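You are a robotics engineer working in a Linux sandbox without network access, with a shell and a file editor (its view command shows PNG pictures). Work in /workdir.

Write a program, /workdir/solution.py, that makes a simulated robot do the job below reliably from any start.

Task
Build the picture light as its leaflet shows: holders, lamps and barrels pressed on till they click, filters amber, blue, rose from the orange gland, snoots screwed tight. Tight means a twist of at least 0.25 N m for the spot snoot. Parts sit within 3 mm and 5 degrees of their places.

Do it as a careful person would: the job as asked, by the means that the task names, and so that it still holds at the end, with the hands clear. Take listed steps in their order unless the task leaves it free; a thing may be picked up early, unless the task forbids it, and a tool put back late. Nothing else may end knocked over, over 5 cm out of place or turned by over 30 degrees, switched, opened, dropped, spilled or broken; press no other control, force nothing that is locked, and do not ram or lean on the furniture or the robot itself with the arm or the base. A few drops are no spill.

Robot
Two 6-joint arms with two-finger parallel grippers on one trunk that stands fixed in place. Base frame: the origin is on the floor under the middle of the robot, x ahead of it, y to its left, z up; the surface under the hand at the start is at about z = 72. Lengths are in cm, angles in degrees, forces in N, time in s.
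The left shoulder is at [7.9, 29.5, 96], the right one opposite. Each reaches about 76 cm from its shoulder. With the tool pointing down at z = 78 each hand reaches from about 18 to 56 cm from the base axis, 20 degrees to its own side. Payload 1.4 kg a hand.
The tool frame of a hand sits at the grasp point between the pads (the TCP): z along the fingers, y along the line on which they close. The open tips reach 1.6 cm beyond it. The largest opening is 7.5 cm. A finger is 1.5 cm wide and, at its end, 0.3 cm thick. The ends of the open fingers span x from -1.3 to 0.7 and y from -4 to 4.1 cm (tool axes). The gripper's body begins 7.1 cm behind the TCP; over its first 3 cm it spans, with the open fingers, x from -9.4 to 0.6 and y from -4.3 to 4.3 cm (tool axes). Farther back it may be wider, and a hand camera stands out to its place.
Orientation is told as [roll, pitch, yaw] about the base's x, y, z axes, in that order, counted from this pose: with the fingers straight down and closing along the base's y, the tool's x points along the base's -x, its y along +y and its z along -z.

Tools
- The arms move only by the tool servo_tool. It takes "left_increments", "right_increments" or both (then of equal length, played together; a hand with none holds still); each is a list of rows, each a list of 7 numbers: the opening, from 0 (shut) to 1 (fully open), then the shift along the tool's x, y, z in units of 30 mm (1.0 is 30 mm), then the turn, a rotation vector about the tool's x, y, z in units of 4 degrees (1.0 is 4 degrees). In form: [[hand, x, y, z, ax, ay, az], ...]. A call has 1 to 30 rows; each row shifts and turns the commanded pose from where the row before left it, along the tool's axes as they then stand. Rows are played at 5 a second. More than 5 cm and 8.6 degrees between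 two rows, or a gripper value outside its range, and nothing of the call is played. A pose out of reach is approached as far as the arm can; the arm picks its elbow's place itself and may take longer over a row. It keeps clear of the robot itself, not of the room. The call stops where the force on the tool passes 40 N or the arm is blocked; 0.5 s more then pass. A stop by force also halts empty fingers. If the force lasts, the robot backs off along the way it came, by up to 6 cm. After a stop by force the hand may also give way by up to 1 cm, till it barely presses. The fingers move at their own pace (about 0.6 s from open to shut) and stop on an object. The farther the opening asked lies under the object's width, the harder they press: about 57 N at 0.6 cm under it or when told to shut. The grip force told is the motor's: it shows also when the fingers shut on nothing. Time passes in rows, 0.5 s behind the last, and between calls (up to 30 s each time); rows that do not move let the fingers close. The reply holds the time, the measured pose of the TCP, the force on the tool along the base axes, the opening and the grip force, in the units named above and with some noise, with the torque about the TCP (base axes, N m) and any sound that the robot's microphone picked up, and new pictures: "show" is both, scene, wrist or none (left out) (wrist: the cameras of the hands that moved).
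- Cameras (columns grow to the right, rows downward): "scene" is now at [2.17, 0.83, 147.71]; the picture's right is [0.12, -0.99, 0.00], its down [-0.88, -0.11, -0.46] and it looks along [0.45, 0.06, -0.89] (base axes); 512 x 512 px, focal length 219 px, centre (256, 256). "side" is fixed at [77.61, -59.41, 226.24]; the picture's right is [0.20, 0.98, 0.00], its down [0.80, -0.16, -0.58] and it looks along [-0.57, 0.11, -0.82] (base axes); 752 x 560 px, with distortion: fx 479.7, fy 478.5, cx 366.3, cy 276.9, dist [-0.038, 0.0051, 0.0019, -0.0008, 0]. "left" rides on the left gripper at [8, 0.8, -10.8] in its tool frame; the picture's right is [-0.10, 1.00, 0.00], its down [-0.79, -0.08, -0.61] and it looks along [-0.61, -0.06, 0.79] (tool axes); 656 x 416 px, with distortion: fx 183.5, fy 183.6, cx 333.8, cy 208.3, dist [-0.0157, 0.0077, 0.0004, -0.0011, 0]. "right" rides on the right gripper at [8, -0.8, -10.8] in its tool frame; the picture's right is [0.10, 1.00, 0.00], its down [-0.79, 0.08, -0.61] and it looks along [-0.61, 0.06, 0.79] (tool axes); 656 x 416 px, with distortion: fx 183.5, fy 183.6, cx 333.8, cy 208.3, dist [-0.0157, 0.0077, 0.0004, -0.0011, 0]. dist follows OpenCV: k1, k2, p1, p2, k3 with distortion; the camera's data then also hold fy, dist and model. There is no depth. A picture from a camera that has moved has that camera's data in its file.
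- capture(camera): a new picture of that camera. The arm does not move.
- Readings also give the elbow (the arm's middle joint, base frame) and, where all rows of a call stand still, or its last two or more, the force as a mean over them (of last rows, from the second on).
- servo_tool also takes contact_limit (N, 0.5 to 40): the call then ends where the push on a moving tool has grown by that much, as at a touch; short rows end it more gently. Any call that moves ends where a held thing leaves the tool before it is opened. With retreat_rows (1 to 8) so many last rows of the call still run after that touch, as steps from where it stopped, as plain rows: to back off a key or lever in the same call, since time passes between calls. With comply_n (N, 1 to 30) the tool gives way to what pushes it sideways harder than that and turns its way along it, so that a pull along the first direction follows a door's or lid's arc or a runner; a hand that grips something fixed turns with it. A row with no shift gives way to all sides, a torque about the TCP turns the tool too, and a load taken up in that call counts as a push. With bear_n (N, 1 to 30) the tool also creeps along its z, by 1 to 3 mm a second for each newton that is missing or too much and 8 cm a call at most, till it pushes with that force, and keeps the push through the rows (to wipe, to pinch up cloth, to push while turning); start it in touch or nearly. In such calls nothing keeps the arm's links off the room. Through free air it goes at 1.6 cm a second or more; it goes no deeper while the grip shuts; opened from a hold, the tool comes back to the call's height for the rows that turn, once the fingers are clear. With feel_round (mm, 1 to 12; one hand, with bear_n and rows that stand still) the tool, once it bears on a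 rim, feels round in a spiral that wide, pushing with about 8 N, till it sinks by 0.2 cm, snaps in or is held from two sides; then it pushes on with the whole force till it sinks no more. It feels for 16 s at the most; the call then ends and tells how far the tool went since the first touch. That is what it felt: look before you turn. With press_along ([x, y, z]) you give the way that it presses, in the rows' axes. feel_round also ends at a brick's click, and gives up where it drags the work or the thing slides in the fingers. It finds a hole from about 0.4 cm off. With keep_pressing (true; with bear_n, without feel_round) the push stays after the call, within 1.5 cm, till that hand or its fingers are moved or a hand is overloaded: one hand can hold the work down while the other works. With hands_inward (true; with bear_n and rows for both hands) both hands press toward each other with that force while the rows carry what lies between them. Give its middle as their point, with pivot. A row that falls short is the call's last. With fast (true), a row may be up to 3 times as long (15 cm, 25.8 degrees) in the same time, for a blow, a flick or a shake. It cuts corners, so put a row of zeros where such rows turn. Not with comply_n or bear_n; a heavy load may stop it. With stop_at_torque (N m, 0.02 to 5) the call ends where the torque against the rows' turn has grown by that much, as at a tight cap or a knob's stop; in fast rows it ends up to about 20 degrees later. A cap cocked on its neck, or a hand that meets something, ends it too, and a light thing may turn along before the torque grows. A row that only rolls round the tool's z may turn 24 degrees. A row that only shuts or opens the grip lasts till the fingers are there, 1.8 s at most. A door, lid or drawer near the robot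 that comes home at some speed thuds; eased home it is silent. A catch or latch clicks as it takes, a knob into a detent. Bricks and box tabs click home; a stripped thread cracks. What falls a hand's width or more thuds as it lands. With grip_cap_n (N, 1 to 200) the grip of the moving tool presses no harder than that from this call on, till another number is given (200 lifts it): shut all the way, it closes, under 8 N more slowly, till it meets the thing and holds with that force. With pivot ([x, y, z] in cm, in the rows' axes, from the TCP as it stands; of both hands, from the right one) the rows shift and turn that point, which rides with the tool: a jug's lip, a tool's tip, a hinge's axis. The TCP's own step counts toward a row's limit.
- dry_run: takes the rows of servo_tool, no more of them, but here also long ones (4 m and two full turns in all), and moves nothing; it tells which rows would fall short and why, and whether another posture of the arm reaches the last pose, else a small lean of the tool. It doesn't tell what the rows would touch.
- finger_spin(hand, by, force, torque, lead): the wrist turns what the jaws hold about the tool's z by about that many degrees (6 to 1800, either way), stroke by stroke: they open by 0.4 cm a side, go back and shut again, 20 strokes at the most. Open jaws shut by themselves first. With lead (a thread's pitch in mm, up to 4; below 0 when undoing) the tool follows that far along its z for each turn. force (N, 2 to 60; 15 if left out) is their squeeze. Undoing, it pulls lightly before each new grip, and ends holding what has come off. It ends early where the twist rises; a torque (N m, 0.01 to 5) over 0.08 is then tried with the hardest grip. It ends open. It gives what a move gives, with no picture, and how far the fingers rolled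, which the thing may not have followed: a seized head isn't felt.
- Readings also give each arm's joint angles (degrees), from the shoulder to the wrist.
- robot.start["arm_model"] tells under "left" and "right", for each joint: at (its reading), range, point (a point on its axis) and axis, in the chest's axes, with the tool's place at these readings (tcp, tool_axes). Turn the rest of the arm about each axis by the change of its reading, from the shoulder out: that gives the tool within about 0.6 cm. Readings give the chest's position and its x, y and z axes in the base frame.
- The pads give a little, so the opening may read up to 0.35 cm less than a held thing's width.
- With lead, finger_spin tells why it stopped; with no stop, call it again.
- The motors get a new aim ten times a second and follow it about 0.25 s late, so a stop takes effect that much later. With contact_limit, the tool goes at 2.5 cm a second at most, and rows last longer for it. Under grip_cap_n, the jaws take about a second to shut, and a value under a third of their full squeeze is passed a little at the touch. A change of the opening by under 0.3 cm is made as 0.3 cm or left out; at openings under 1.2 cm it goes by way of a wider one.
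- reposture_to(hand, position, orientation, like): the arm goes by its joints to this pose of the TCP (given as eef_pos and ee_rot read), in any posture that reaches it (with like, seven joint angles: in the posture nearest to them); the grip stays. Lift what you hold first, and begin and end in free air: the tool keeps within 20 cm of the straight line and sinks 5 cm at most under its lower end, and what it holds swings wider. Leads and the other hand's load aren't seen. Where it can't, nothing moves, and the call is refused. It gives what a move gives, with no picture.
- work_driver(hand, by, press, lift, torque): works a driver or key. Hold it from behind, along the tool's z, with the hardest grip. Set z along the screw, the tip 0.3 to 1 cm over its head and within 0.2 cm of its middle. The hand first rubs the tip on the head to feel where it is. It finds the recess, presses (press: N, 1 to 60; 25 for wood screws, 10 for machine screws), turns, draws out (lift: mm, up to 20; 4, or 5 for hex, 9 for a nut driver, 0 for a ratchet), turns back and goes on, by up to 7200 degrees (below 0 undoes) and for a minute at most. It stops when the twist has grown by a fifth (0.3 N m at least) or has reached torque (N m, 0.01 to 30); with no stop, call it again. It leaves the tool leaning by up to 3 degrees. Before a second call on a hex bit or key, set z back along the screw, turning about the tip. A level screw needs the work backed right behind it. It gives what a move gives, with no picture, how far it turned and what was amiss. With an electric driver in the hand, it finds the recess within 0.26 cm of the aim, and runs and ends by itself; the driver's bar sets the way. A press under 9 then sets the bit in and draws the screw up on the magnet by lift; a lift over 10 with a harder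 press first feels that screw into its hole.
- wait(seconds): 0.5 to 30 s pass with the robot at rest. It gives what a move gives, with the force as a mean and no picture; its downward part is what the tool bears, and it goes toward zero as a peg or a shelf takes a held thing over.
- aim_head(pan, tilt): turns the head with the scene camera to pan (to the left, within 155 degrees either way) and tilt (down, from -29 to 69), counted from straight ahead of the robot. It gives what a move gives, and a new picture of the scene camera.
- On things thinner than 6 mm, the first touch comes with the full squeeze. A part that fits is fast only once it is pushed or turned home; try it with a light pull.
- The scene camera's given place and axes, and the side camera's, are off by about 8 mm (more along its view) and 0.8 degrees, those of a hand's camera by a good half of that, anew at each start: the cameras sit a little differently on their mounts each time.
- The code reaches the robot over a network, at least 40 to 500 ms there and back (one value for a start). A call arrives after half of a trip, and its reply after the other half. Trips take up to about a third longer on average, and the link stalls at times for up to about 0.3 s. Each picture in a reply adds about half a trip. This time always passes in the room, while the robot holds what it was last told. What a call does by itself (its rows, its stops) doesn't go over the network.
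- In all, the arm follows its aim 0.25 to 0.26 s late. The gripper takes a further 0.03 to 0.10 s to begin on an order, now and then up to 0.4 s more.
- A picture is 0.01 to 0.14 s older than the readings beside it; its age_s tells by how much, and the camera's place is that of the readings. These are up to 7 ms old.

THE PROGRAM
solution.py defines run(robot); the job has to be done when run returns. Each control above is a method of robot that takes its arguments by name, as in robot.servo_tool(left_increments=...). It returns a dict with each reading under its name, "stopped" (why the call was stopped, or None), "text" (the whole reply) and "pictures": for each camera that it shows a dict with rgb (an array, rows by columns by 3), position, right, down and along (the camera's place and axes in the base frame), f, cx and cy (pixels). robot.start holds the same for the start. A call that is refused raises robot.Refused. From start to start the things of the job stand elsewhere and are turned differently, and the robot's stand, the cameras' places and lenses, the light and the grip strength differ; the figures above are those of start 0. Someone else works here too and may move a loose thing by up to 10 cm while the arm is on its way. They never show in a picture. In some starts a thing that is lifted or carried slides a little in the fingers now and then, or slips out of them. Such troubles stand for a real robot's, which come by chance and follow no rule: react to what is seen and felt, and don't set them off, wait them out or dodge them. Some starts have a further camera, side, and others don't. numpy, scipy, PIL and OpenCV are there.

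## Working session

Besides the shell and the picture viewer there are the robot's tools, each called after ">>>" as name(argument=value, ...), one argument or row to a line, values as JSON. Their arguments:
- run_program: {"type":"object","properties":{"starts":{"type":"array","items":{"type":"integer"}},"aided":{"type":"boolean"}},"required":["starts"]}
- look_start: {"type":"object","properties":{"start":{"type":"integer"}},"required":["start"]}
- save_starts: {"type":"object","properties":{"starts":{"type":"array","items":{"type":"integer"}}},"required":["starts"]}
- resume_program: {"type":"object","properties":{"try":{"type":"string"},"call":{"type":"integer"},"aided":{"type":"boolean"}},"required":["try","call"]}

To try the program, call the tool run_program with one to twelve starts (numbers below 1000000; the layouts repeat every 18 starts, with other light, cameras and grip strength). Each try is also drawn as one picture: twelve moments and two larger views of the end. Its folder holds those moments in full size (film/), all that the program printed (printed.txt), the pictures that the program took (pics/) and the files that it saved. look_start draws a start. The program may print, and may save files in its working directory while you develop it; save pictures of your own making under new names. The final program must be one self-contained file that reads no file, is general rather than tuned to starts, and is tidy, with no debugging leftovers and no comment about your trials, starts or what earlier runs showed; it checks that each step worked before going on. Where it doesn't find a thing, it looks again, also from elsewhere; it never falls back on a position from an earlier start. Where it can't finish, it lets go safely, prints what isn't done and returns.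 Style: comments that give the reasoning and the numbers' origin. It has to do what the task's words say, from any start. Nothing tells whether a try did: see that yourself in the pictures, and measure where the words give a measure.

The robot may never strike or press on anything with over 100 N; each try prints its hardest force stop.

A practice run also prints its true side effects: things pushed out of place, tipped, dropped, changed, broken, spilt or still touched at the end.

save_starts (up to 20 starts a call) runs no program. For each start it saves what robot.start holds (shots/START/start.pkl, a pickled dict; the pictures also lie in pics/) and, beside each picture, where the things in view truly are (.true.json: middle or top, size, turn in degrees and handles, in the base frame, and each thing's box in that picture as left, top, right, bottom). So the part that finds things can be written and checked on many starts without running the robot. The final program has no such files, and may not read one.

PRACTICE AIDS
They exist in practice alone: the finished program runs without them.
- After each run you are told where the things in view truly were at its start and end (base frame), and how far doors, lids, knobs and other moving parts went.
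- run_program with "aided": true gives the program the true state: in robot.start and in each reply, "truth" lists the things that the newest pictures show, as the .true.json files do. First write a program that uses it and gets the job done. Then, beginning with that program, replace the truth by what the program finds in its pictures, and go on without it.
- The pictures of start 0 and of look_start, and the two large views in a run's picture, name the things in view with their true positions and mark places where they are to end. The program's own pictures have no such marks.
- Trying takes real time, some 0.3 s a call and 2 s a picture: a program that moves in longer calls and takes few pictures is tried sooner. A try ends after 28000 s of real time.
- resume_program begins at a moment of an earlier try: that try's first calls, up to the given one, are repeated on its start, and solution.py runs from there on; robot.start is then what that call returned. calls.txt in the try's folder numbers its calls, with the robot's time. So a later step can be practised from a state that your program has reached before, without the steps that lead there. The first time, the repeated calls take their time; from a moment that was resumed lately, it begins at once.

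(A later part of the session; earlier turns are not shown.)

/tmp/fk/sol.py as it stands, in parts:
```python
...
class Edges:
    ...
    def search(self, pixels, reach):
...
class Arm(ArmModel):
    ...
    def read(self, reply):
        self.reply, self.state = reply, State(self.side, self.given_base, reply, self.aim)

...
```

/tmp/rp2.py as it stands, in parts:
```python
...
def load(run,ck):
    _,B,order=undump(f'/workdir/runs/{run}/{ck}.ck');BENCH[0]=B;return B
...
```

```bash
cd /workdir; python3 - <<'E'
import re,glob,pickle,numpy as np
for f in sorted(glob.glob('runs/04[3-6]_start*/out.txt')):
    L=open(f).read().split('\n');log=None
    for i,l in enumerate(L):
        if ' plug ' in l and 'held lamp' in L[i+1]:
            if log is None: log=pickle.load(open(f.replace('out.txt','log.pkl'),'rb'))
            prev=[x for x in L[:i] if 'FETCH' in x][-1]
            j=next(k for k in range(i,len(L)) if 'FETCH' in L[k] or 'TROUBLE' in L[k])
            pecks=[re.sub(r'\s+',' ',x.split('peck')[1])[:60] for x in L[i:j] if 'peck' in x]
            nxt=[re.sub(r'\s+',' ',x.split('] ',1)[1])[:60] for x in L[j:j+14] if re.search('FETCH|TROUBLE|MOUNT|plug',x)][:3]
            c=int(L[j][1:].split()[0]);T=[]
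            m=re.search(r'\[\s*(\S+)\s+(\S+)\s+(\S+)\s*\] tilt',L[j])
            for e in log[c-4:c+5]:
                for t in e['rep'].get('truth',[]):
                    if t['name']=='spot lamp' and 81.6<t['centre'][2]<83.5: T.append(t.get('tilt') or 0)
            print(f[5:-8],prev.split('tilt')[1][:34],'|',pecks[-1:],len(pecks),'tilts',T[:6]);print('      ',nxt)
E
```

```text
043_start78  0 slot 2 right cost 1.3 lean 25.0 | [' 15 aim [-4.4 0.8 -2.35] reached [-1.57 0.83 0.41] chance 0.'] 16 tilts [4, 4, 4, 4, 4]
       ['TROUBLE the lamp does not find its socket', 'plug 0.43 -0.4 [37.94 -0.09 90.47] 19.0', 'MOUNT lamp 2 cost 1.1 spin 0']
043_start78  68 slot 1 left cost 8.2 lean 45.0 | [' 15 aim [ 0.4 -2.4 0.17] reached [ 6.51 -4.33 4.14] chance 0'] 16 tilts [6, 6, 6, 6, 6]
       ['TROUBLE the lamp does not find its socket', 'plug 0.6 176.5 [37.99 0.58 90.21] 20.0']
043_start78  68 slot 1 left cost 8.2 lean 45.0 | [' 15 aim [-2.8 -0.8 -2.22] reached [4.42 0.94 0.88] chance 0.'] 16 tilts [6, 6, 6, 6, 6]
       ['TROUBLE the lamp does not find its socket', 'FETCH lamp [42.71 1.71 74.54] tilt 67 slot 1 left cost 9.4 l']
043_start78  67 slot 1 left cost 9.4 lean 35.0 | [' 6 aim [-2.8 0.4 3.04] reached [14.76 33.13 9.63] chance 0.0'] 7 tilts [59]
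       ['TROUBLE a pose was out of reach', "TROUBLE a straight way leaves the arm's reach", "TROUBLE a straight way leaves the arm's reach"]
043_start81  0 slot 1 left cost 9.1 lean 35.0  | [' 15 aim [-2. 0.4 1.51] reached [-0.08 1.26 3.13] chance 0.47'] 16 tilts [3, 3, 2, 2, 3]
       ['TROUBLE the lamp does not find its socket', 'plug 0.59 176.9 [37.81 0.17 90.62] 17.0']
043_start81  0 slot 1 left cost 9.1 lean 35.0  | [' 15 aim [-0.8 0.8 0.91] reached [ 3.18 -3.03 5.69] chance 0.'] 16 tilts [4, 4, 3, 3, 3]
       ['TROUBLE the lamp does not find its socket', 'FETCH lamp [43.8 16.43 74.52] tilt 67 slot 1 left cost 9.2 l']
043_start81  67 slot 1 left cost 9.2 lean 45.0 | [' 15 aim [ 0. -2. -0.12] reached [ 0.72 -2.53 2.16] chance 0.'] 16 tilts [3, 3, 3, 3, 3]
       ['TROUBLE the lamp does not find its socket']
043_start82  68 slot 2 right cost 5.4 lean 35. | [' 15 aim [-0.8 1.2 -0.63] reached [-0.91 2.26 0.44] chance 0.'] 16 tilts [2, 2, 2, 1, 3]
       ['TROUBLE the lamp does not find its socket', 'plug 0.43 0.3 [37.72 0.13 90.77] 17.0']
043_start82  68 slot 2 right cost 5.4 lean 35. | [' 15 aim [-2. 2. -1.86] reached [-1.81 1.55 0.61] chance 0.84'] 16 tilts [14, 14, 14, 12, 12]
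       ['TROUBLE the lamp does not find its socket', 'TROUBLE something lies under the lamp', 'plug 0.54 -1.2 [37.83 -0.19 90.15] 18.0']
043_start82  68 slot 2 right cost 5.4 lean 35. | [' 15 aim [-4. 0.4 1.91] reached [-3.11 1.68 7.42] chance 0.0 '] 16 tilts [8, 4, 5, 5, 5]
       ['TROUBLE the lamp does not find its socket', 'plug 0.49 0.3 [38.12 0.11 90.28] 17.0', 'MOUNT lamp 2 cost 3.5 spin 180']
044_start85  0 slot 2 left cost 7.2 lean 35.0  | [' 0 aim [0. 0. 0.] reached [0.28 1.31 1.92] chance 0.73 holde'] 1 tilts [0, 1, 4, 2, 0, 0]
       ['FETCH lamp [ 37.78 -16.16 81.95] tilt 0 slot 2 right cost 1.', 'plug 0.49 1.3 [37.72 -0.13 90.63] 18.0', 'MOUNT lamp 2 cost 0.1 spin 180']
044_start91  0 slot 1 left cost 0.5 lean 15.0  | [' 0 aim [0. 0. 0.] reached [-0.66 1.01 -2.91] chance 1.0 hold'] 1 tilts [8, 8]
       ['FETCH lamp [47.07 9.3 81.95] tilt 0 slot 2 left cost 0.9 lea', 'TROUBLE the fingers did not close on the lamp as planned ']
045_start103  0 slot 2 left cost 7.6 lean 35.0  | [' 0 aim [ 0. 0. -0.] reached [1.81 0.03 1.99] chance 0.68 hol'] 1 tilts [5, 4, 2, 2, 2, 2]
       ['FETCH lamp [ 37.69 -16.23 81.94] tilt 0 slot 2 right cost 1.', 'plug 0.37 3.0 [37.7 -0.29 90.43] 18.0', 'MOUNT lamp 2 cost 0.1 spin 180']
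045_start96  0 slot 2 right cost 1.3 lean 25.0 | [' 0 aim [ 0. -3.6 0. ] reached [-0.15 -2.99 0.85] chance 0.92'] 1 tilts [3, 2, 1, 1, 1, 1]
       ['FETCH lamp [52.56 -2.55 81.95] tilt 0 slot 1 right cost 3.1 ', 'plug 0.45 178.2 [37.86 -0.14 90.59] 16.0', 'MOUNT lamp 1 cost 1.1 spin 0']
045_start98  68 slot 2 left cost 5.4 lean 25.0 | [' 0 aim [0. 0. 0.] reached [-0.49 0.32 1.01] chance 0.87 hold'] 1 tilts [3, 2, 1, 0, 0, 0]
       ['FETCH lamp [35.34 -1.26 81.95] tilt 0 slot 2 right cost 1.5 ', 'plug 0.52 -1.6 [37.77 -0. 90.3 ] 18.0', 'MOUNT lamp 2 cost 0.1 spin 0']
045_start99  0 slot 0 left cost 4.7 lean 35.0  | [' 11 aim [-3.6 1.6 1.74] reached [-4.65 2.56 3.52] chance 0.0'] 12 tilts [5, 4, 4, 4, 5]
       ['TROUBLE the lamp does not find its socket ', 'plug 0.27 -0.4 [37.73 0.08 90.89] 18.0', 'FETCH lamp [55.04 0.07 81.96] tilt 0 slot 1 right cost 3.0 l']
045_start99  0 slot 0 left cost 4.7 lean 35.0  | [' 1 aim [-0.8 2. 0.83] reached [-2.53 2.69 2.74] chance 0.61 '] 2 tilts [3, 2, 0, 0, 0, 0]
       ['FETCH lamp [55.04 0.07 81.96] tilt 0 slot 1 right cost 3.0 l', 'plug 0.51 4.4 [37.83 -0.2 90.47] 18.0', 'MOUNT lamp 1 cost 1.2 spin 0']
046_start108  68 slot 2 right cost 7.8 lean 35. | [' 0 aim [ 0. -0.4 0. ] reached [-0.18 0.93 1.46] chance 0.82 '] 1 tilts [6, 4, 1, 0, 0, 0]
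       ['FETCH lamp [35.33 -5.95 81.98] tilt 0 slot 2 right cost 1.5 ', 'plug 0.59 176.6 [37.74 0.03 90.46] 16.0', 'MOUNT lamp 2 cost 0.1 spin 180']
046_start114  0 slot 2 right cost 1.7 lean 25.0 | [' 0 aim [0. 4. 0.] reached [0.67 5.63 1.81] chance 0.78 '] 1 tilts [12, 12, 10, 46, 68, 68]
       ['FETCH lamp [52.66 -2.75 81.94] tilt 0 slot 1 right cost 3.1 ', 'TROUBLE the lamp is not where it was ', 'FETCH lamp [65.18 15.57 74.95] tilt 0 slot 0 left cost 3.9 l']
046_start116  68 slot 2 left cost 5.8 lean 25.0 | [' 0 aim [0. 0.4 0. ] reached [-0.6 -0.6 1.84] chance 0.73 hol'] 1 tilts [7, 6, 2, 0, 0, 0]
       ['FETCH lamp [35.34 -1.1 81.95] tilt 0 slot 2 right cost 1.5 l', 'plug 0.3 -1.4 [37.73 -0.03 90.56] 17.0', 'MOUNT lamp 2 cost 0.1 spin 0']
046_start117  0 slot 1 left cost 7.7 lean 35.0  | [' 2 aim [-1.6 2. 0.85] reached [-1.44 1.99 2.42] chance 0.73 '] 3 tilts [5, 4, 2, 1, 1, 1]
       ['FETCH lamp [55.1 0.07 81.98] tilt 0 slot 1 right cost 4.0 le', 'plug 0.51 1.9 [37.64 -0.19 90.62] 17.0', 'MOUNT lamp 1 cost 1.7 spin 0']
```

```bash
cd /workdir; wc -l dev/src/*; cat dev/src/90_main.py
```

```text
    13 dev/src/00_head.py
   148 dev/src/10_kin.py
   137 dev/src/20_solids.py
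    49 dev/src/25_shapes.py
    40 dev/src/27_hand.py
   173 dev/src/30_view.py
    63 dev/src/32_fit.py
    62 dev/src/40_arm.py
   174 dev/src/45_motion.py
   104 dev/src/48_travel.py
   134 dev/src/50_calib.py
    76 dev/src/55_bench.py
   265 dev/src/60_plan.py
   248 dev/src/70_handling.py
   294 dev/src/75_mount.py
   112 dev/src/77_screw.py
    54 dev/src/80_survey.py
   319 dev/src/82_find.py
   250 dev/src/90_main.py
  2715 total


# ---------------------------------------------------------------------------
# The job
# ---------------------------------------------------------------------------

EASY = 4  # up to this cost, no better way is looked for
# Besides planned checks, a fit may fail outright on a picture that shows nothing of what is expected.
SETBACKS = (Trouble, ValueError, IndexError, cv2.error)


def back_off(bench):
    """After trouble: learn whether the hands still hold their parts, and raise them."""
    for arm in bench.arms:
        arm.failed, arm.task = arm.failed + [arm.task] * (arm.task is not None), None
        if arm.held and abs(arm.state.width - arm.held.hold.width) > 0.5:
            bench.last_place, arm.held = arm.tool[:3, 3], None
        if not arm.held and arm.state.grip > 5:
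            with suppress(Trouble):
                arm.grip(arm.state.width + 2)
        if arm_room(arm, arm.joints, arm.state.width, bench.scene(), enough=6) < 5:
            with suppress(Trouble):
                arm.follow(arm.line_to(shifted(arm.tool, APPROACH * Z)), 1.0, contact_limit=25)


class Stage:
    """One step of the leaflet: a part of this kind goes on at each of the slots."""

    def __init__(self, bench, kind, slots):
        self.bench, self.kind, self.all_slots = bench, kind, slots
        self.plan, self.spare, self.troubles, self.last_trouble = None, {}, 0, "too many steps"

    @property
    def slots(self):
        return [slot for slot in self.all_slots if self.kind not in self.bench.stations[slot]]

    @property
    def unfinished(self):
        stations = self.bench.stations
        return [slot for slot in self.all_slots if slot in self.slots or not stations[slot][self.kind].fast]

    def fetch(self, plan):
        """Take up the part of this plan."""
        cost, arm, hold, grip = plan.first_grasp()
        if cost > EASY:
            plan.allow_stops()
            cost, arm, hold, grip = plan.first_grasp()
        note("FETCH", self.kind, plan.part.middle, "tilt", int(angle_between(plan.part.frame[:3, 2], Z)), "slot", plan.slot, arm.side, "cost", round(cost, 1), "lean", lean_of(grip).round(), "width", hold.width)
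        if cost == np.inf:
            self.bench.lose(plan.part)
            raise Trouble(f"no hand can get at the {self.kind}")
        self.plan = plan
        # A part that is found at its place again and again is there, though it shows badly.
        take(self.bench, arm, plan.part, hold, grip, least_likeness(plan.part) - 0.03 * min(self.troubles, 4))

    def choose(self):
        """Share out the parts among the slots, and begin with the easiest."""
        parts = [part for part in self.bench.loose if part.kind == self.kind]
        plans = [{slot: Plan(self.bench, part, slot) for slot in self.slots} for part in parts]
        costs = [{slot: min(plan.first_grasp()[0], 12) for slot, plan in own.items()} for own in plans]
        totals = {slots: sum(own[slot] for own, slot in zip(costs, slots)) for slots in permutations(self.slots, len(parts))}
        best = min(totals, key=totals.get)
        k = min(range(len(parts)), key=lambda k: costs[k][best[k]])
        self.spare = {slot: min(total for slots, total in totals.items() if slots[k] == slot) - costs[k][slot]
                      for slot in self.slots}
        return plans[k][best[k]]

    def best_seat(self, arm, keyed):
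        """The cost, slot and turn with which the held part is best mounted, minding the other parts."""
        seats = [(*(values[0] for values in seat_costs(self.bench, arm, self.kind, slot, arm.held.grip[None], keyed)), slot)
                 for slot in self.slots]
        return min(seats, key=lambda seat: seat[0] + self.spare[seat[2]])

    def set_aside(self, arm, limit=np.inf):
        """Put the held part down, unless that costs more than the limit."""
        cost, frame = self.plan.best_stop(arm)
        note("stop?", round(cost, 1), round(limit, 1), frame[:3, 3], int(angle_between(frame[:3, 2], Z)))
        if cost <= limit:
            put_down(self.bench, arm, frame if cost < np.inf else any_stop(self.bench, arm))
        return cost <= limit

    def stand_by(self, arm):
        """Stand a lamp with its pins in a holder's slot, to be taken from a side that suits its plug."""
        lamp, (_, spin, slot) = arm.held, self.best_seat(arm, False)
        mounting = Mounting(self.bench, arm, slot, spin)
        mounting.enter(fix=False)
        lamp.frame = shifted(mounting.seat, KINDS["lamp"].entry * Z)
        self.bench.loose.append(lamp)
        let_go(arm)

    def deliver(self, arm):
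        """Mount the held part, or put it down where it can be taken better."""
        bench, part = self.bench, arm.held
        cost, spin, slot = self.best_seat(arm, self.kind == "holder")
        # A part that sits askew between the pads, or has failed to go in, is better taken anew.
        askew = np.degrees(np.arcsin(part.grip[1, 2]))
        fit_for_mounting = part.hold is self.plan.hold and part.tries < 2
        cost = cost + self.plan.doubt + (askew / 3)**2 + 7 * part.tries if fit_for_mounting else np.inf
        if cost > EASY and self.set_aside(arm, cost):
            return
        part.tries += 1
        if self.kind == "lamp":
            see_plug(bench, arm)
            least, (cost, spin, slot) = cost, self.best_seat(arm, True)
            if cost > least + STANDING_BY:
                self.stand_by(arm)
                return
        note("MOUNT", self.kind, slot, "cost", round(cost, 1), "spin", spin)
        Mounting(bench, arm, slot, spin).mount()
        part.frame, part.fast, part.turned = seat_of(bench, self.kind, slot), self.kind in CLICKING, 0
        bench.stations[slot][self.kind], bench.stops_made = part, []
        let_go(arm)

    def inspect(self, slot, highest, steepest):
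        """See that a part lies on its barrel within these bounds; if not, it is to be mounted anew."""
        bench, station = self.bench, self.bench.stations[slot]
        views = views_of(bench, station[self.kind].middle, 17, lean=25)
        mounted = station.pop(self.kind)
        fit_things(views, list(station.values()), bench.scene(), (0.12, 0.12, 0.04, 1.5, 1.5, 1.5), (4, 3, 2, 1.5),
                   station["holder"].frame @ pose(0.6 * Z))
        score, part = on_socket(bench, views, self.kind, slot)
        height, tilt = (part.frame - seat_of(bench, self.kind, slot))[2, 3], angle_between(part.frame[:3, 2], Z)
        note("INSPECT", self.kind, round(score, 2), round(height, 2), round(tilt, 1), len(views), truth_near(views[-1].arm.reply, part.middle, 1.5, self.kind))
        if score > 0.42 and height < highest and tilt < steepest:
            station[self.kind] = mounted
            return
        bench.loose += [part] * int(score > FOUND)
        bench.last_place = part.middle
        raise Trouble(f"the {self.kind} does not lie as it should on its barrel")

    def finish(self, slot):
        """Make sure of a filter, or screw a snoot tight."""
        part = self.bench.stations[slot][self.kind]
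        if self.kind == "snoot":
            # From the rim it drops in as it is turned. If it has not after four turns, its thread is not in.
            self.inspect(slot, OVER_FILTER if part.turned < 1400 else 0.45, 16)
            Screwing(self.bench, slot).tighten()
        else:
            # With one side on the rim, a filter is 0.3 cm too high and tilted by 8 degrees or more.
            self.inspect(slot, 0.22, 6)
            part.fast = True

    def step(self):
        bench = self.bench
        holding = [arm for arm in bench.arms if arm.held]
        placed = [slot for slot in self.unfinished if slot not in self.slots]
        if bench.bar_lost:
            find_bar_again(bench)
        elif holding:
            self.deliver(holding[0])
        elif placed:
            self.finish(placed[0])
        elif self.kind in bench.missing and (bench.last_place is not None or bench.missing.count(self.kind) == len(self.slots)):
            find_again(bench, self.kind, self.slots, self.troubles)
            bench.last_place = None
            if bench.missing.count(self.kind) == len(self.slots):
                raise Trouble(f"no {self.kind} was found")
        else:
            self.fetch(self.choose())

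    def carry_out(self):
        for _ in range(20 * len(self.all_slots)):
            if not self.unfinished or self.troubles > 5 + 3 * len(self.all_slots):
                break
            try:
                self.step()
            except SETBACKS as trouble:
                note("TROUBLE", trouble, "" if isinstance(trouble, Trouble) else traceback.format_exc())
                self.troubles, self.last_trouble = self.troubles + 1, trouble
                back_off(self.bench)
            after_step(self)
        return not self.unfinished


def clear_behind(bench):
    """Bring forward the parts that the growing light would put out of reach."""
    def ease(part):
        hold = KINDS[part.kind].hold
        return handling(bench, part, part.frame[None], grips_of(part.kind, hold), hold).min()

    for part in [part for part in bench.loose if part.kind != "holder"]:
        now = ease(part)
        for slot, station in enumerate(bench.stations):
            for kind in list(KINDS)[:list(KINDS).index(part.kind) + 1]:
                station[kind] = Thing(kind, seat_of(bench, kind, slot))
        later = ease(part)
        bench.stations = [{}, {}, {}]
        if later > max(now + 2, EASY):
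            stage = Stage(bench, part.kind, [])
            try:
                stage.fetch(Plan(bench, part, None))
            except SETBACKS:
                back_off(bench)
            empty_hands(stage)


def empty_hands(stage):
    """Put down what a hand holds: at a good place if that works, else wherever it comes to rest."""
    for arm in stage.bench.arms:
        for _ in range(3):
            try:
                if arm.held:
                    stage.set_aside(arm)
            except SETBACKS:
                back_off(stage.bench)


def prepare(bench):
    """Find everything; returns the leaflet's steps."""
    TAG[0] = "cal"
    views = calibrate(bench)
    TAG[0] = "survey"
    survey(bench, views)
    TAG[0] = "close"; pickle.dump(bench.calibration.numbers, open("cal.pkl", "wb"))
    order = find_gland(bench, views)
    find_neighbours(bench, views)
    find_parts(bench, views)
    if bench.missing:
        find_parts(bench, fitted(bench, overview(bench, 40)) + views)
    TAG[0] = None; compare(bench); checkpoint("found", order)
    return order


def stages_for(bench, order):
    return [Stage(bench, kind, [order[FILTERS.index(kind)]] if kind in FILTERS else order) for kind in KINDS]


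def build(bench):
    """Follow the leaflet, step by step. Returns what is left undone."""
    try:
        order = prepare(bench)
    except SETBACKS as trouble:
        return f"nothing is mounted, since {trouble}"
    clear_behind(bench)
    stages = stages_for(bench, order)
    for stage in stages:
        if not stage.carry_out():
            empty_hands(stage)
            left = ", ".join(f"{len(own.unfinished)} x {own.kind}" for own in stages if own.unfinished)
            return f"still to mount: {left} ({stage.last_trouble})"
    return None


def run(robot):
    bench = Bench(robot)
    undone = build(bench)
    for arm in bench.arms:
        with suppress(Trouble):
            bench.clear_away(arm)
    print(f"Not done: {undone}." if undone else "The picture light is built.")
```

```bash
cd /workdir; cat dev/src/75_mount.py
```

```text
# ---------------------------------------------------------------------------
# Mounting a part
# ---------------------------------------------------------------------------

LAMP_TOP = 2.6  # cm over the barrel's entry
OVER_FILTER = 1.05  # cm over its seat: a snoot stands on its filter at 1.5, on its barrel's rim at 0.75


class Search:
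    """Where a socket may truly be, from where it seems to be, judged by how deep each try sank."""

    CELL = 0.04

    def __init__(self, part, fingers, fixed, sightline, free):
        steps, entry = np.arange(-110, 111) * self.CELL, part.frame
        ground = entry[:3, 3] + np.stack(np.meshgrid(steps, steps, [0], indexing="ij"), -1).reshape(-1, 3)

        def heights(things, side):
            eye = entry[:3, 3] + 2000 * side * Z
            rays = unit(ground - eye)
            return np.clip(2000 * side + cast(eye, rays, things)[0] * rays[:, 2], -9, 9).reshape(len(steps), -1)

        def sinks(thing):
            under = heights([thing], -1)
            under[:30] = under[-30:] = under[:, :30] = under[:, -30:] = 9
            rows, columns = np.nonzero(under < 1.2)
            return np.array([[np.min(under[rows, columns] - top[rows + i, columns + j], initial=free)
                              for j in range(-30, 31)] for i in range(-30, 31)])

        # Chamfers and the play of the stack forgive about one cell on each side.
        top = cv2.erode(heights(fixed, 1), np.ones((3, 3)))
        alone = sinks(part)
        # In its socket, the part sinks less than `free` where the fingers meet the rim before.
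        self.sunk = min(alone.max(), max(sinks(fingers)[alone > alone.max() - 0.05].min(), 0.2))
        self.sinks = np.minimum(alone, self.sunk)
        self.offsets = np.stack(np.meshgrid(*[steps[95:-95]] * 3, indexing="ij"), -1)
        # A picture tells least of the distance along its line of sight.
        along = self.offsets @ sightline
        across = np.linalg.norm(self.offsets - along[..., None] * sightline, axis=-1)
        self.belief = (1 + (along / 0.4)**2 + (across / 0.17)**2)**-4.0

    def best(self):
        """The offset at which the part is likeliest to go in."""
        chances = fftconvolve(self.belief.sum(2), cv2.GaussianBlur(1.0 * (self.sinks > self.sunk - 0.05), (0, 0), 1.5), "same")
        height = np.average(self.offsets[..., 2], weights=self.belief)
        return np.r_[self.offsets[np.unravel_index(chances.argmax(), chances.shape)][0, :2], height]

    def learn(self, reached):
        """Take in where the part came to rest; gives the chance that this is in the socket."""
        beside = reached - self.offsets
        rows, columns = np.moveaxis(np.clip(np.round(beside[..., :2] / self.CELL).astype(int) + 30, 0, 60), -1, 0)
        surprise = np.minimum(-beside[..., 2], self.sunk) - self.sinks[rows, columns]
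        self.belief *= 0.03 + cv2.GaussianBlur(np.exp(-0.5 * (surprise / 0.07)**2), (0, 0), 1.2)
        self.inside = cv2.dilate(1.0 * (self.sinks[rows, columns] > self.sunk - 0.05), np.ones((3, 3))) * (surprise > -0.1)
        return np.average(self.inside, weights=self.belief)

    def refute(self):
        """Take in that the last try was not in the socket after all."""
        self.belief *= 1 - 0.85 * self.inside


class Mounting:
    """Brings the part that an arm holds into its socket and fixes it there.

    The fits leave about half a millimetre, but a joint that starts to slide jumps by half a
    degree, which is 4 mm for the shoulder. So the large joints only bring the part near. The
    wrist, backed off and returned, sets it over the socket; the shoulder alone then lowers it.
    """

    def __init__(self, bench, arm, slot, spin):
        self.bench, self.arm, self.slot, self.spin = bench, arm, slot, spin
        self.kind, self.stack = arm.held.kind, list(bench.stations[slot].values())
        self.offset, self.clicks = np.zeros(6), arm.clicks

    @property
    def seat(self):
        return seat_of(self.bench, self.kind, self.slot) @ pose(rotation=turn(2, self.spin))

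    @property
    def entry(self):
        return nudged(tilted(self.arm, self.kind, shifted(self.seat, KINDS[self.kind].entry * Z)), self.offset)

    @property
    def part(self):
        return self.arm.tool @ self.arm.held.grip

    @property
    def depth(self):
        return self.entry[2, 3] - self.part[2, 3]

    @property
    def height(self):
        return self.part[2, 3] - self.seat[2, 3]

    @property
    def caught(self):
        """Whether the part may be fast, so that lifting it would drag the bar. A snoot's thread takes at once."""
        if self.kind == "snoot":
            return self.height < OVER_FILTER and np.linalg.norm((self.part - self.seat)[:2, 3]) < 0.8
        return self.arm.clicks > self.clicks

    def joints_for(self, frame):
        return backward(self.arm.base, frame @ inverse(self.arm.held.grip))

    def sight(self):
        """Measure the part, the hand and the socket in one picture."""
        bench, held, view = self.bench, self.arm.held, self.arm.view()
        stand_up(bench)
        if not see_held(bench, view):
            raise Trouble(f"the {held.kind} does not show in the fingers")
        share = fit_to_bar(bench, view)
        note("bar", round(share, 2))
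        if share < 0.35:
            bench.bar_lost = True
            raise Trouble("the bar is not where it was")
        held.frame = view.tool @ held.grip
        self.arm.trust(view)
        if self.stack:
            # A holder has some degrees of play in its slot, and all on it sways with it.
            q = fit_things([view], self.stack, [*bench.scene(), held], (0.12, 0.12, 0.04, 1.5, 1.5, 1.5),
                       (6, 4, 3, 2, 1.5), self.stack[0].frame @ pose(0.6 * Z))
            note("stack", round(q, 2), to_vector(self.stack[0].frame[:3, :3] @ seat_of(bench, "holder", self.slot)[:3, :3].T), self.stack[0].frame[:3, 3] - seat_of(bench, "holder", self.slot)[:3, 3])
        self.sightline = unit(held.middle - view.eye)

    def lowering(self):
        """The joints' turns that bring the part to its entry, by shoulder and wrist.

        Also gives where it would land by the shoulder alone (x, y, z and turn, from the entry),
        and the slopes of these four by the joints.
        """
        part, entry = self.part, self.entry
        slopes = jacobian(self.arm.base, self.arm.joints, part[:3, 3])[[0, 1, 2, 5]]
        wanted = np.r_[entry[:3, 3] - part[:3, 3], to_vector(entry[:3, :3] @ part[:3, :3].T)[2] * (self.kind in KEYED)]
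        free = [1, 3, 4, 5] if self.kind in KEYED else [1, 3, 4]
        turns = np.zeros(6)
        turns[free] = np.linalg.solve(slopes[:len(free), free], wanted[:len(free)])
        return turns, slopes[:, 1] * wanted[2] / slopes[2, 1] - wanted, slopes

    def set_wrist(self, tolerance=0.07):
        arm = self.arm
        for _ in range(4):
            turns, landing, slopes = self.lowering()
            if np.hypot(*landing[:2]) < tolerance and abs(landing[3]) < 0.8:
                return
            sideways = np.linalg.norm(slopes[:2] - np.outer(slopes[:2, 1], slopes[2] / slopes[2, 1]), axis=0)
            needed = np.r_[0, 0, 0, (np.abs(turns) * sideways > 0.6 * tolerance)[3:5], abs(landing[3]) > 0.7]
            way = needed * np.where(slopes[2] > 0, -1, 1)  # backing off then lifts the part
            goal = arm.state.joints + needed * turns
            arm.send([goal - 1.6 * way, goal - 1.6 * way, goal + way * arm.lags], 2)
            arm.lags += 0.3 * needed * (np.clip(way * arm.state.lag, 0.4, 1.1) - arm.lags)

    def swing(self, height):
        """Bring the part to this height over its entry by the shoulder alone."""
        change = np.eye(6)[1] * (self.depth + height) / self.lowering()[2][2, 1]
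        change += FRICTION * np.sign(change)
        self.arm.send([self.arm.state.joints + share * change for share in (0.5, 0.7, 0.85, 1)], 2)

    def hover(self, height):
        """Come down to this height over the entry, on the arc that the shoulder will follow."""
        joints = self.joints_for(self.entry)
        joints[1] += height / jacobian(self.arm.base, joints, self.entry[:3, 3])[2, 1]
        tool = forward(self.arm.base, joints)
        self.arm.follow(self.arm.line_to(shifted(tool, 0.9 * Z), tool), 0.8, rest=2)

    def pass_lamp(self):
        """Bring the barrel's lower end down round its lamp, which leaves it 4 mm on each side."""
        for attempt in range(6):
            self.offset[:3] = turn(2, 140 * attempt) @ [0.25 * (attempt > 1), 0, LAMP_TOP]
            self.hover(0.9)
            self.set_wrist(tolerance=0.1)
            self.swing(-0.9)
            note("lamp passed?", self.part[:3, 3] - self.entry[:3, 3])
            if self.depth > 0.45:
                self.offset[:3] = 0
                return
            self.swing(1.2)
            self.sight()
        raise Trouble("the barrel does not pass over its lamp")

    def approach(self):
        """Bring the part over its socket; gives the search for that, and a height that is clear of it."""
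        arm = self.arm
        # A lamp stands in the way of its barrel, which must first be set right over it.
        proud = [part for part in self.stack if (self.kind, part.kind) == ("barrel", "lamp")]
        go_above(self.bench, arm, self.entry @ inverse(arm.held.grip), 4 + LAMP_TOP * bool(proud), HARDEST if self.kind in CLICKING else 8)
        self.sight()
        if proud:
            self.pass_lamp()
        hand = Thing("hand", self.entry @ inverse(arm.held.grip), hand_solids(arm.state.width)[:2])
        search = Search(arm.held.at(self.entry), hand, [self.bench.bar, *(part for part in self.stack if part not in proud)],
                        self.sightline, 0.3 if self.kind in CLICKING else 0.42)
        note("hover", round(0.55 - search.sinks[22:-22, 22:-22].min(), 2), "sunk", search.sunk, "in-area mm2", 0.16 * np.sum(search.sinks >= search.sunk - 0.05), search.best())
        return search, 0.55 - search.sinks[22:-22, 22:-22].min()

    def rise(self, height):
        """Swing up clear of the socket; a sticking shoulder may need telling twice."""
        for _ in range(2):
            if self.depth > -0.3:
                self.swing(height + 0.2)

    def enter(self, fix=True):
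        """Try the part on its socket till it is in, each time where that is now likeliest."""
        fix = fix and self.kind in CLICKING
        (search, height), pressed = self.approach(), False
        self.hover(height)
        self.set_wrist(tolerance=0.12)
        for attempt in range(12):
            if attempt % 3 == 0 or pressed:
                self.sight()
            self.offset = np.r_[search.best(), 0, 0, (self.kind in KEYED) * min(attempt / 2, 5) * np.sin(2.4 * attempt)]
            self.set_wrist()
            self.swing(-0.45 - search.sunk)
            if self.caught:
                return
            reached = self.part[:3, 3] - self.entry[:3, 3] + self.offset[:3]
            chance = search.learn(reached)
            note("peck", attempt, "aim", 10 * self.offset[:3], "reached", 10 * reached, "chance", round(chance, 2), truth_near(self.arm.reply, self.seat[:3, 3], 1.5, self.kind))
            # A light press does no harm and often slips the part in, so it is tried on a small chance.
            pressed = chance > 0.1 or reached[2] < -0.12 if fix else chance > 0.6
            if not pressed:
                self.rise(height)
                continue
            self.straighten()
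            if self.press(attempt) if fix else self.height < KINDS[self.kind].entry - search.sunk + 0.17:
                return
            search.refute()
            self.hover(height)
        raise Trouble(f"the {self.kind} does not find its socket")

    def slip_on(self):
        """Hook the snoot's far edge over its barrel, tip it upright and wiggle it down onto the thread."""
        arm, height = self.arm, self.approach()[1]
        outwards = unit((self.seat - arm.base)[:3, 3] * [1, 1, 0])
        for attempt in range(4):
            self.offset[:3] = 0.05 * outwards + 0.08 * attempt * turn(2, 140 * attempt + 40) @ outwards
            self.hover(height)
            self.sight()
            self.set_wrist(tolerance=0.1)
            self.swing(-0.6)
            note("snoot down", self.part[:3, 3] - self.seat[:3, 3], tz(self))
            arm.wiggle(self.part[:3, 3], 3, inwards=1.5)
            self.straighten()
            for sideways in (3.5, 4.5, 5.5):
                note("snoot", tz(self))
                if self.height > 0.45:  # on its thread, it is 0.25 over its seat
                    arm.wiggle(self.part[:3, 3], sideways)
            note("snoot end", tz(self))
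            if self.height < OVER_FILTER:
                return
        raise Trouble("the snoot does not find its barrel")

    def mount(self):
        try:
            if self.kind == "snoot":
                self.slip_on()
            else:
                self.enter()
        except Trouble:
            if not self.caught:
                raise

    def straighten(self):
        """Tip the part upright about its lower end, which a light push keeps in the socket."""
        for _ in range(2):
            part = self.part
            tilt = np.degrees(np.cross(part[:3, 2], Z))
            if np.linalg.norm(tilt) > 1:
                path = [self.joints_for(nudged(part, np.r_[0, 0, 0, share * tilt])) for share in np.linspace(0.2, 1, 5)]
                self.arm.follow(path, 1.0, push=6)
                note("straight", np.degrees(np.cross(self.part[:3, 2], Z)), self.part[:3, 3] - self.seat[:3, 3], self.arm.state.force)

    def press(self, attempt):
        """Push straight down, harder and harder, till the part clicks."""
        arm = self.arm
        anchor, per_newton = arm.state.joints, arm.lead(arm.joints, self.part[:3, 3], -Z)
        force, entry = 6, KINDS[self.kind].entry
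        for goal in (14, 22, 28, 33, 38, 44):
            try:
                arm.send(anchor + np.outer(np.linspace(force, goal, 4 if force else 9)[1:], per_newton), 2)
                force = goal
            except Trouble:
                force = 0  # the robot took the wrist's lag for a block, and has eased off
            note("press", goal, self.part[:3, 3] - self.seat[:3, 3], arm.state.force, arm.clicks > self.clicks)
            # At 14 N, what is in its socket has sunk half way to its seat. A part on the rim is spared
            # the hard push, with a growing allowance, since its height may be misjudged.
            on_rim = goal == 14 and self.height > 0.6 * entry + 0.08 + min(0.02 * attempt, 0.15)
            on_rim |= not force and self.height > entry - 0.12  # eased off, the height reads true
            if self.caught or on_rim or abs(arm.state.width - arm.held.hold.width) > 0.5:
                break
        if force:
            arm.send(anchor + np.outer(np.linspace(force, 2, 5)[1:], per_newton), 2)
        note("unloaded", self.part[:3, 3] - self.seat[:3, 3], arm.state.force)
        return self.caught
```

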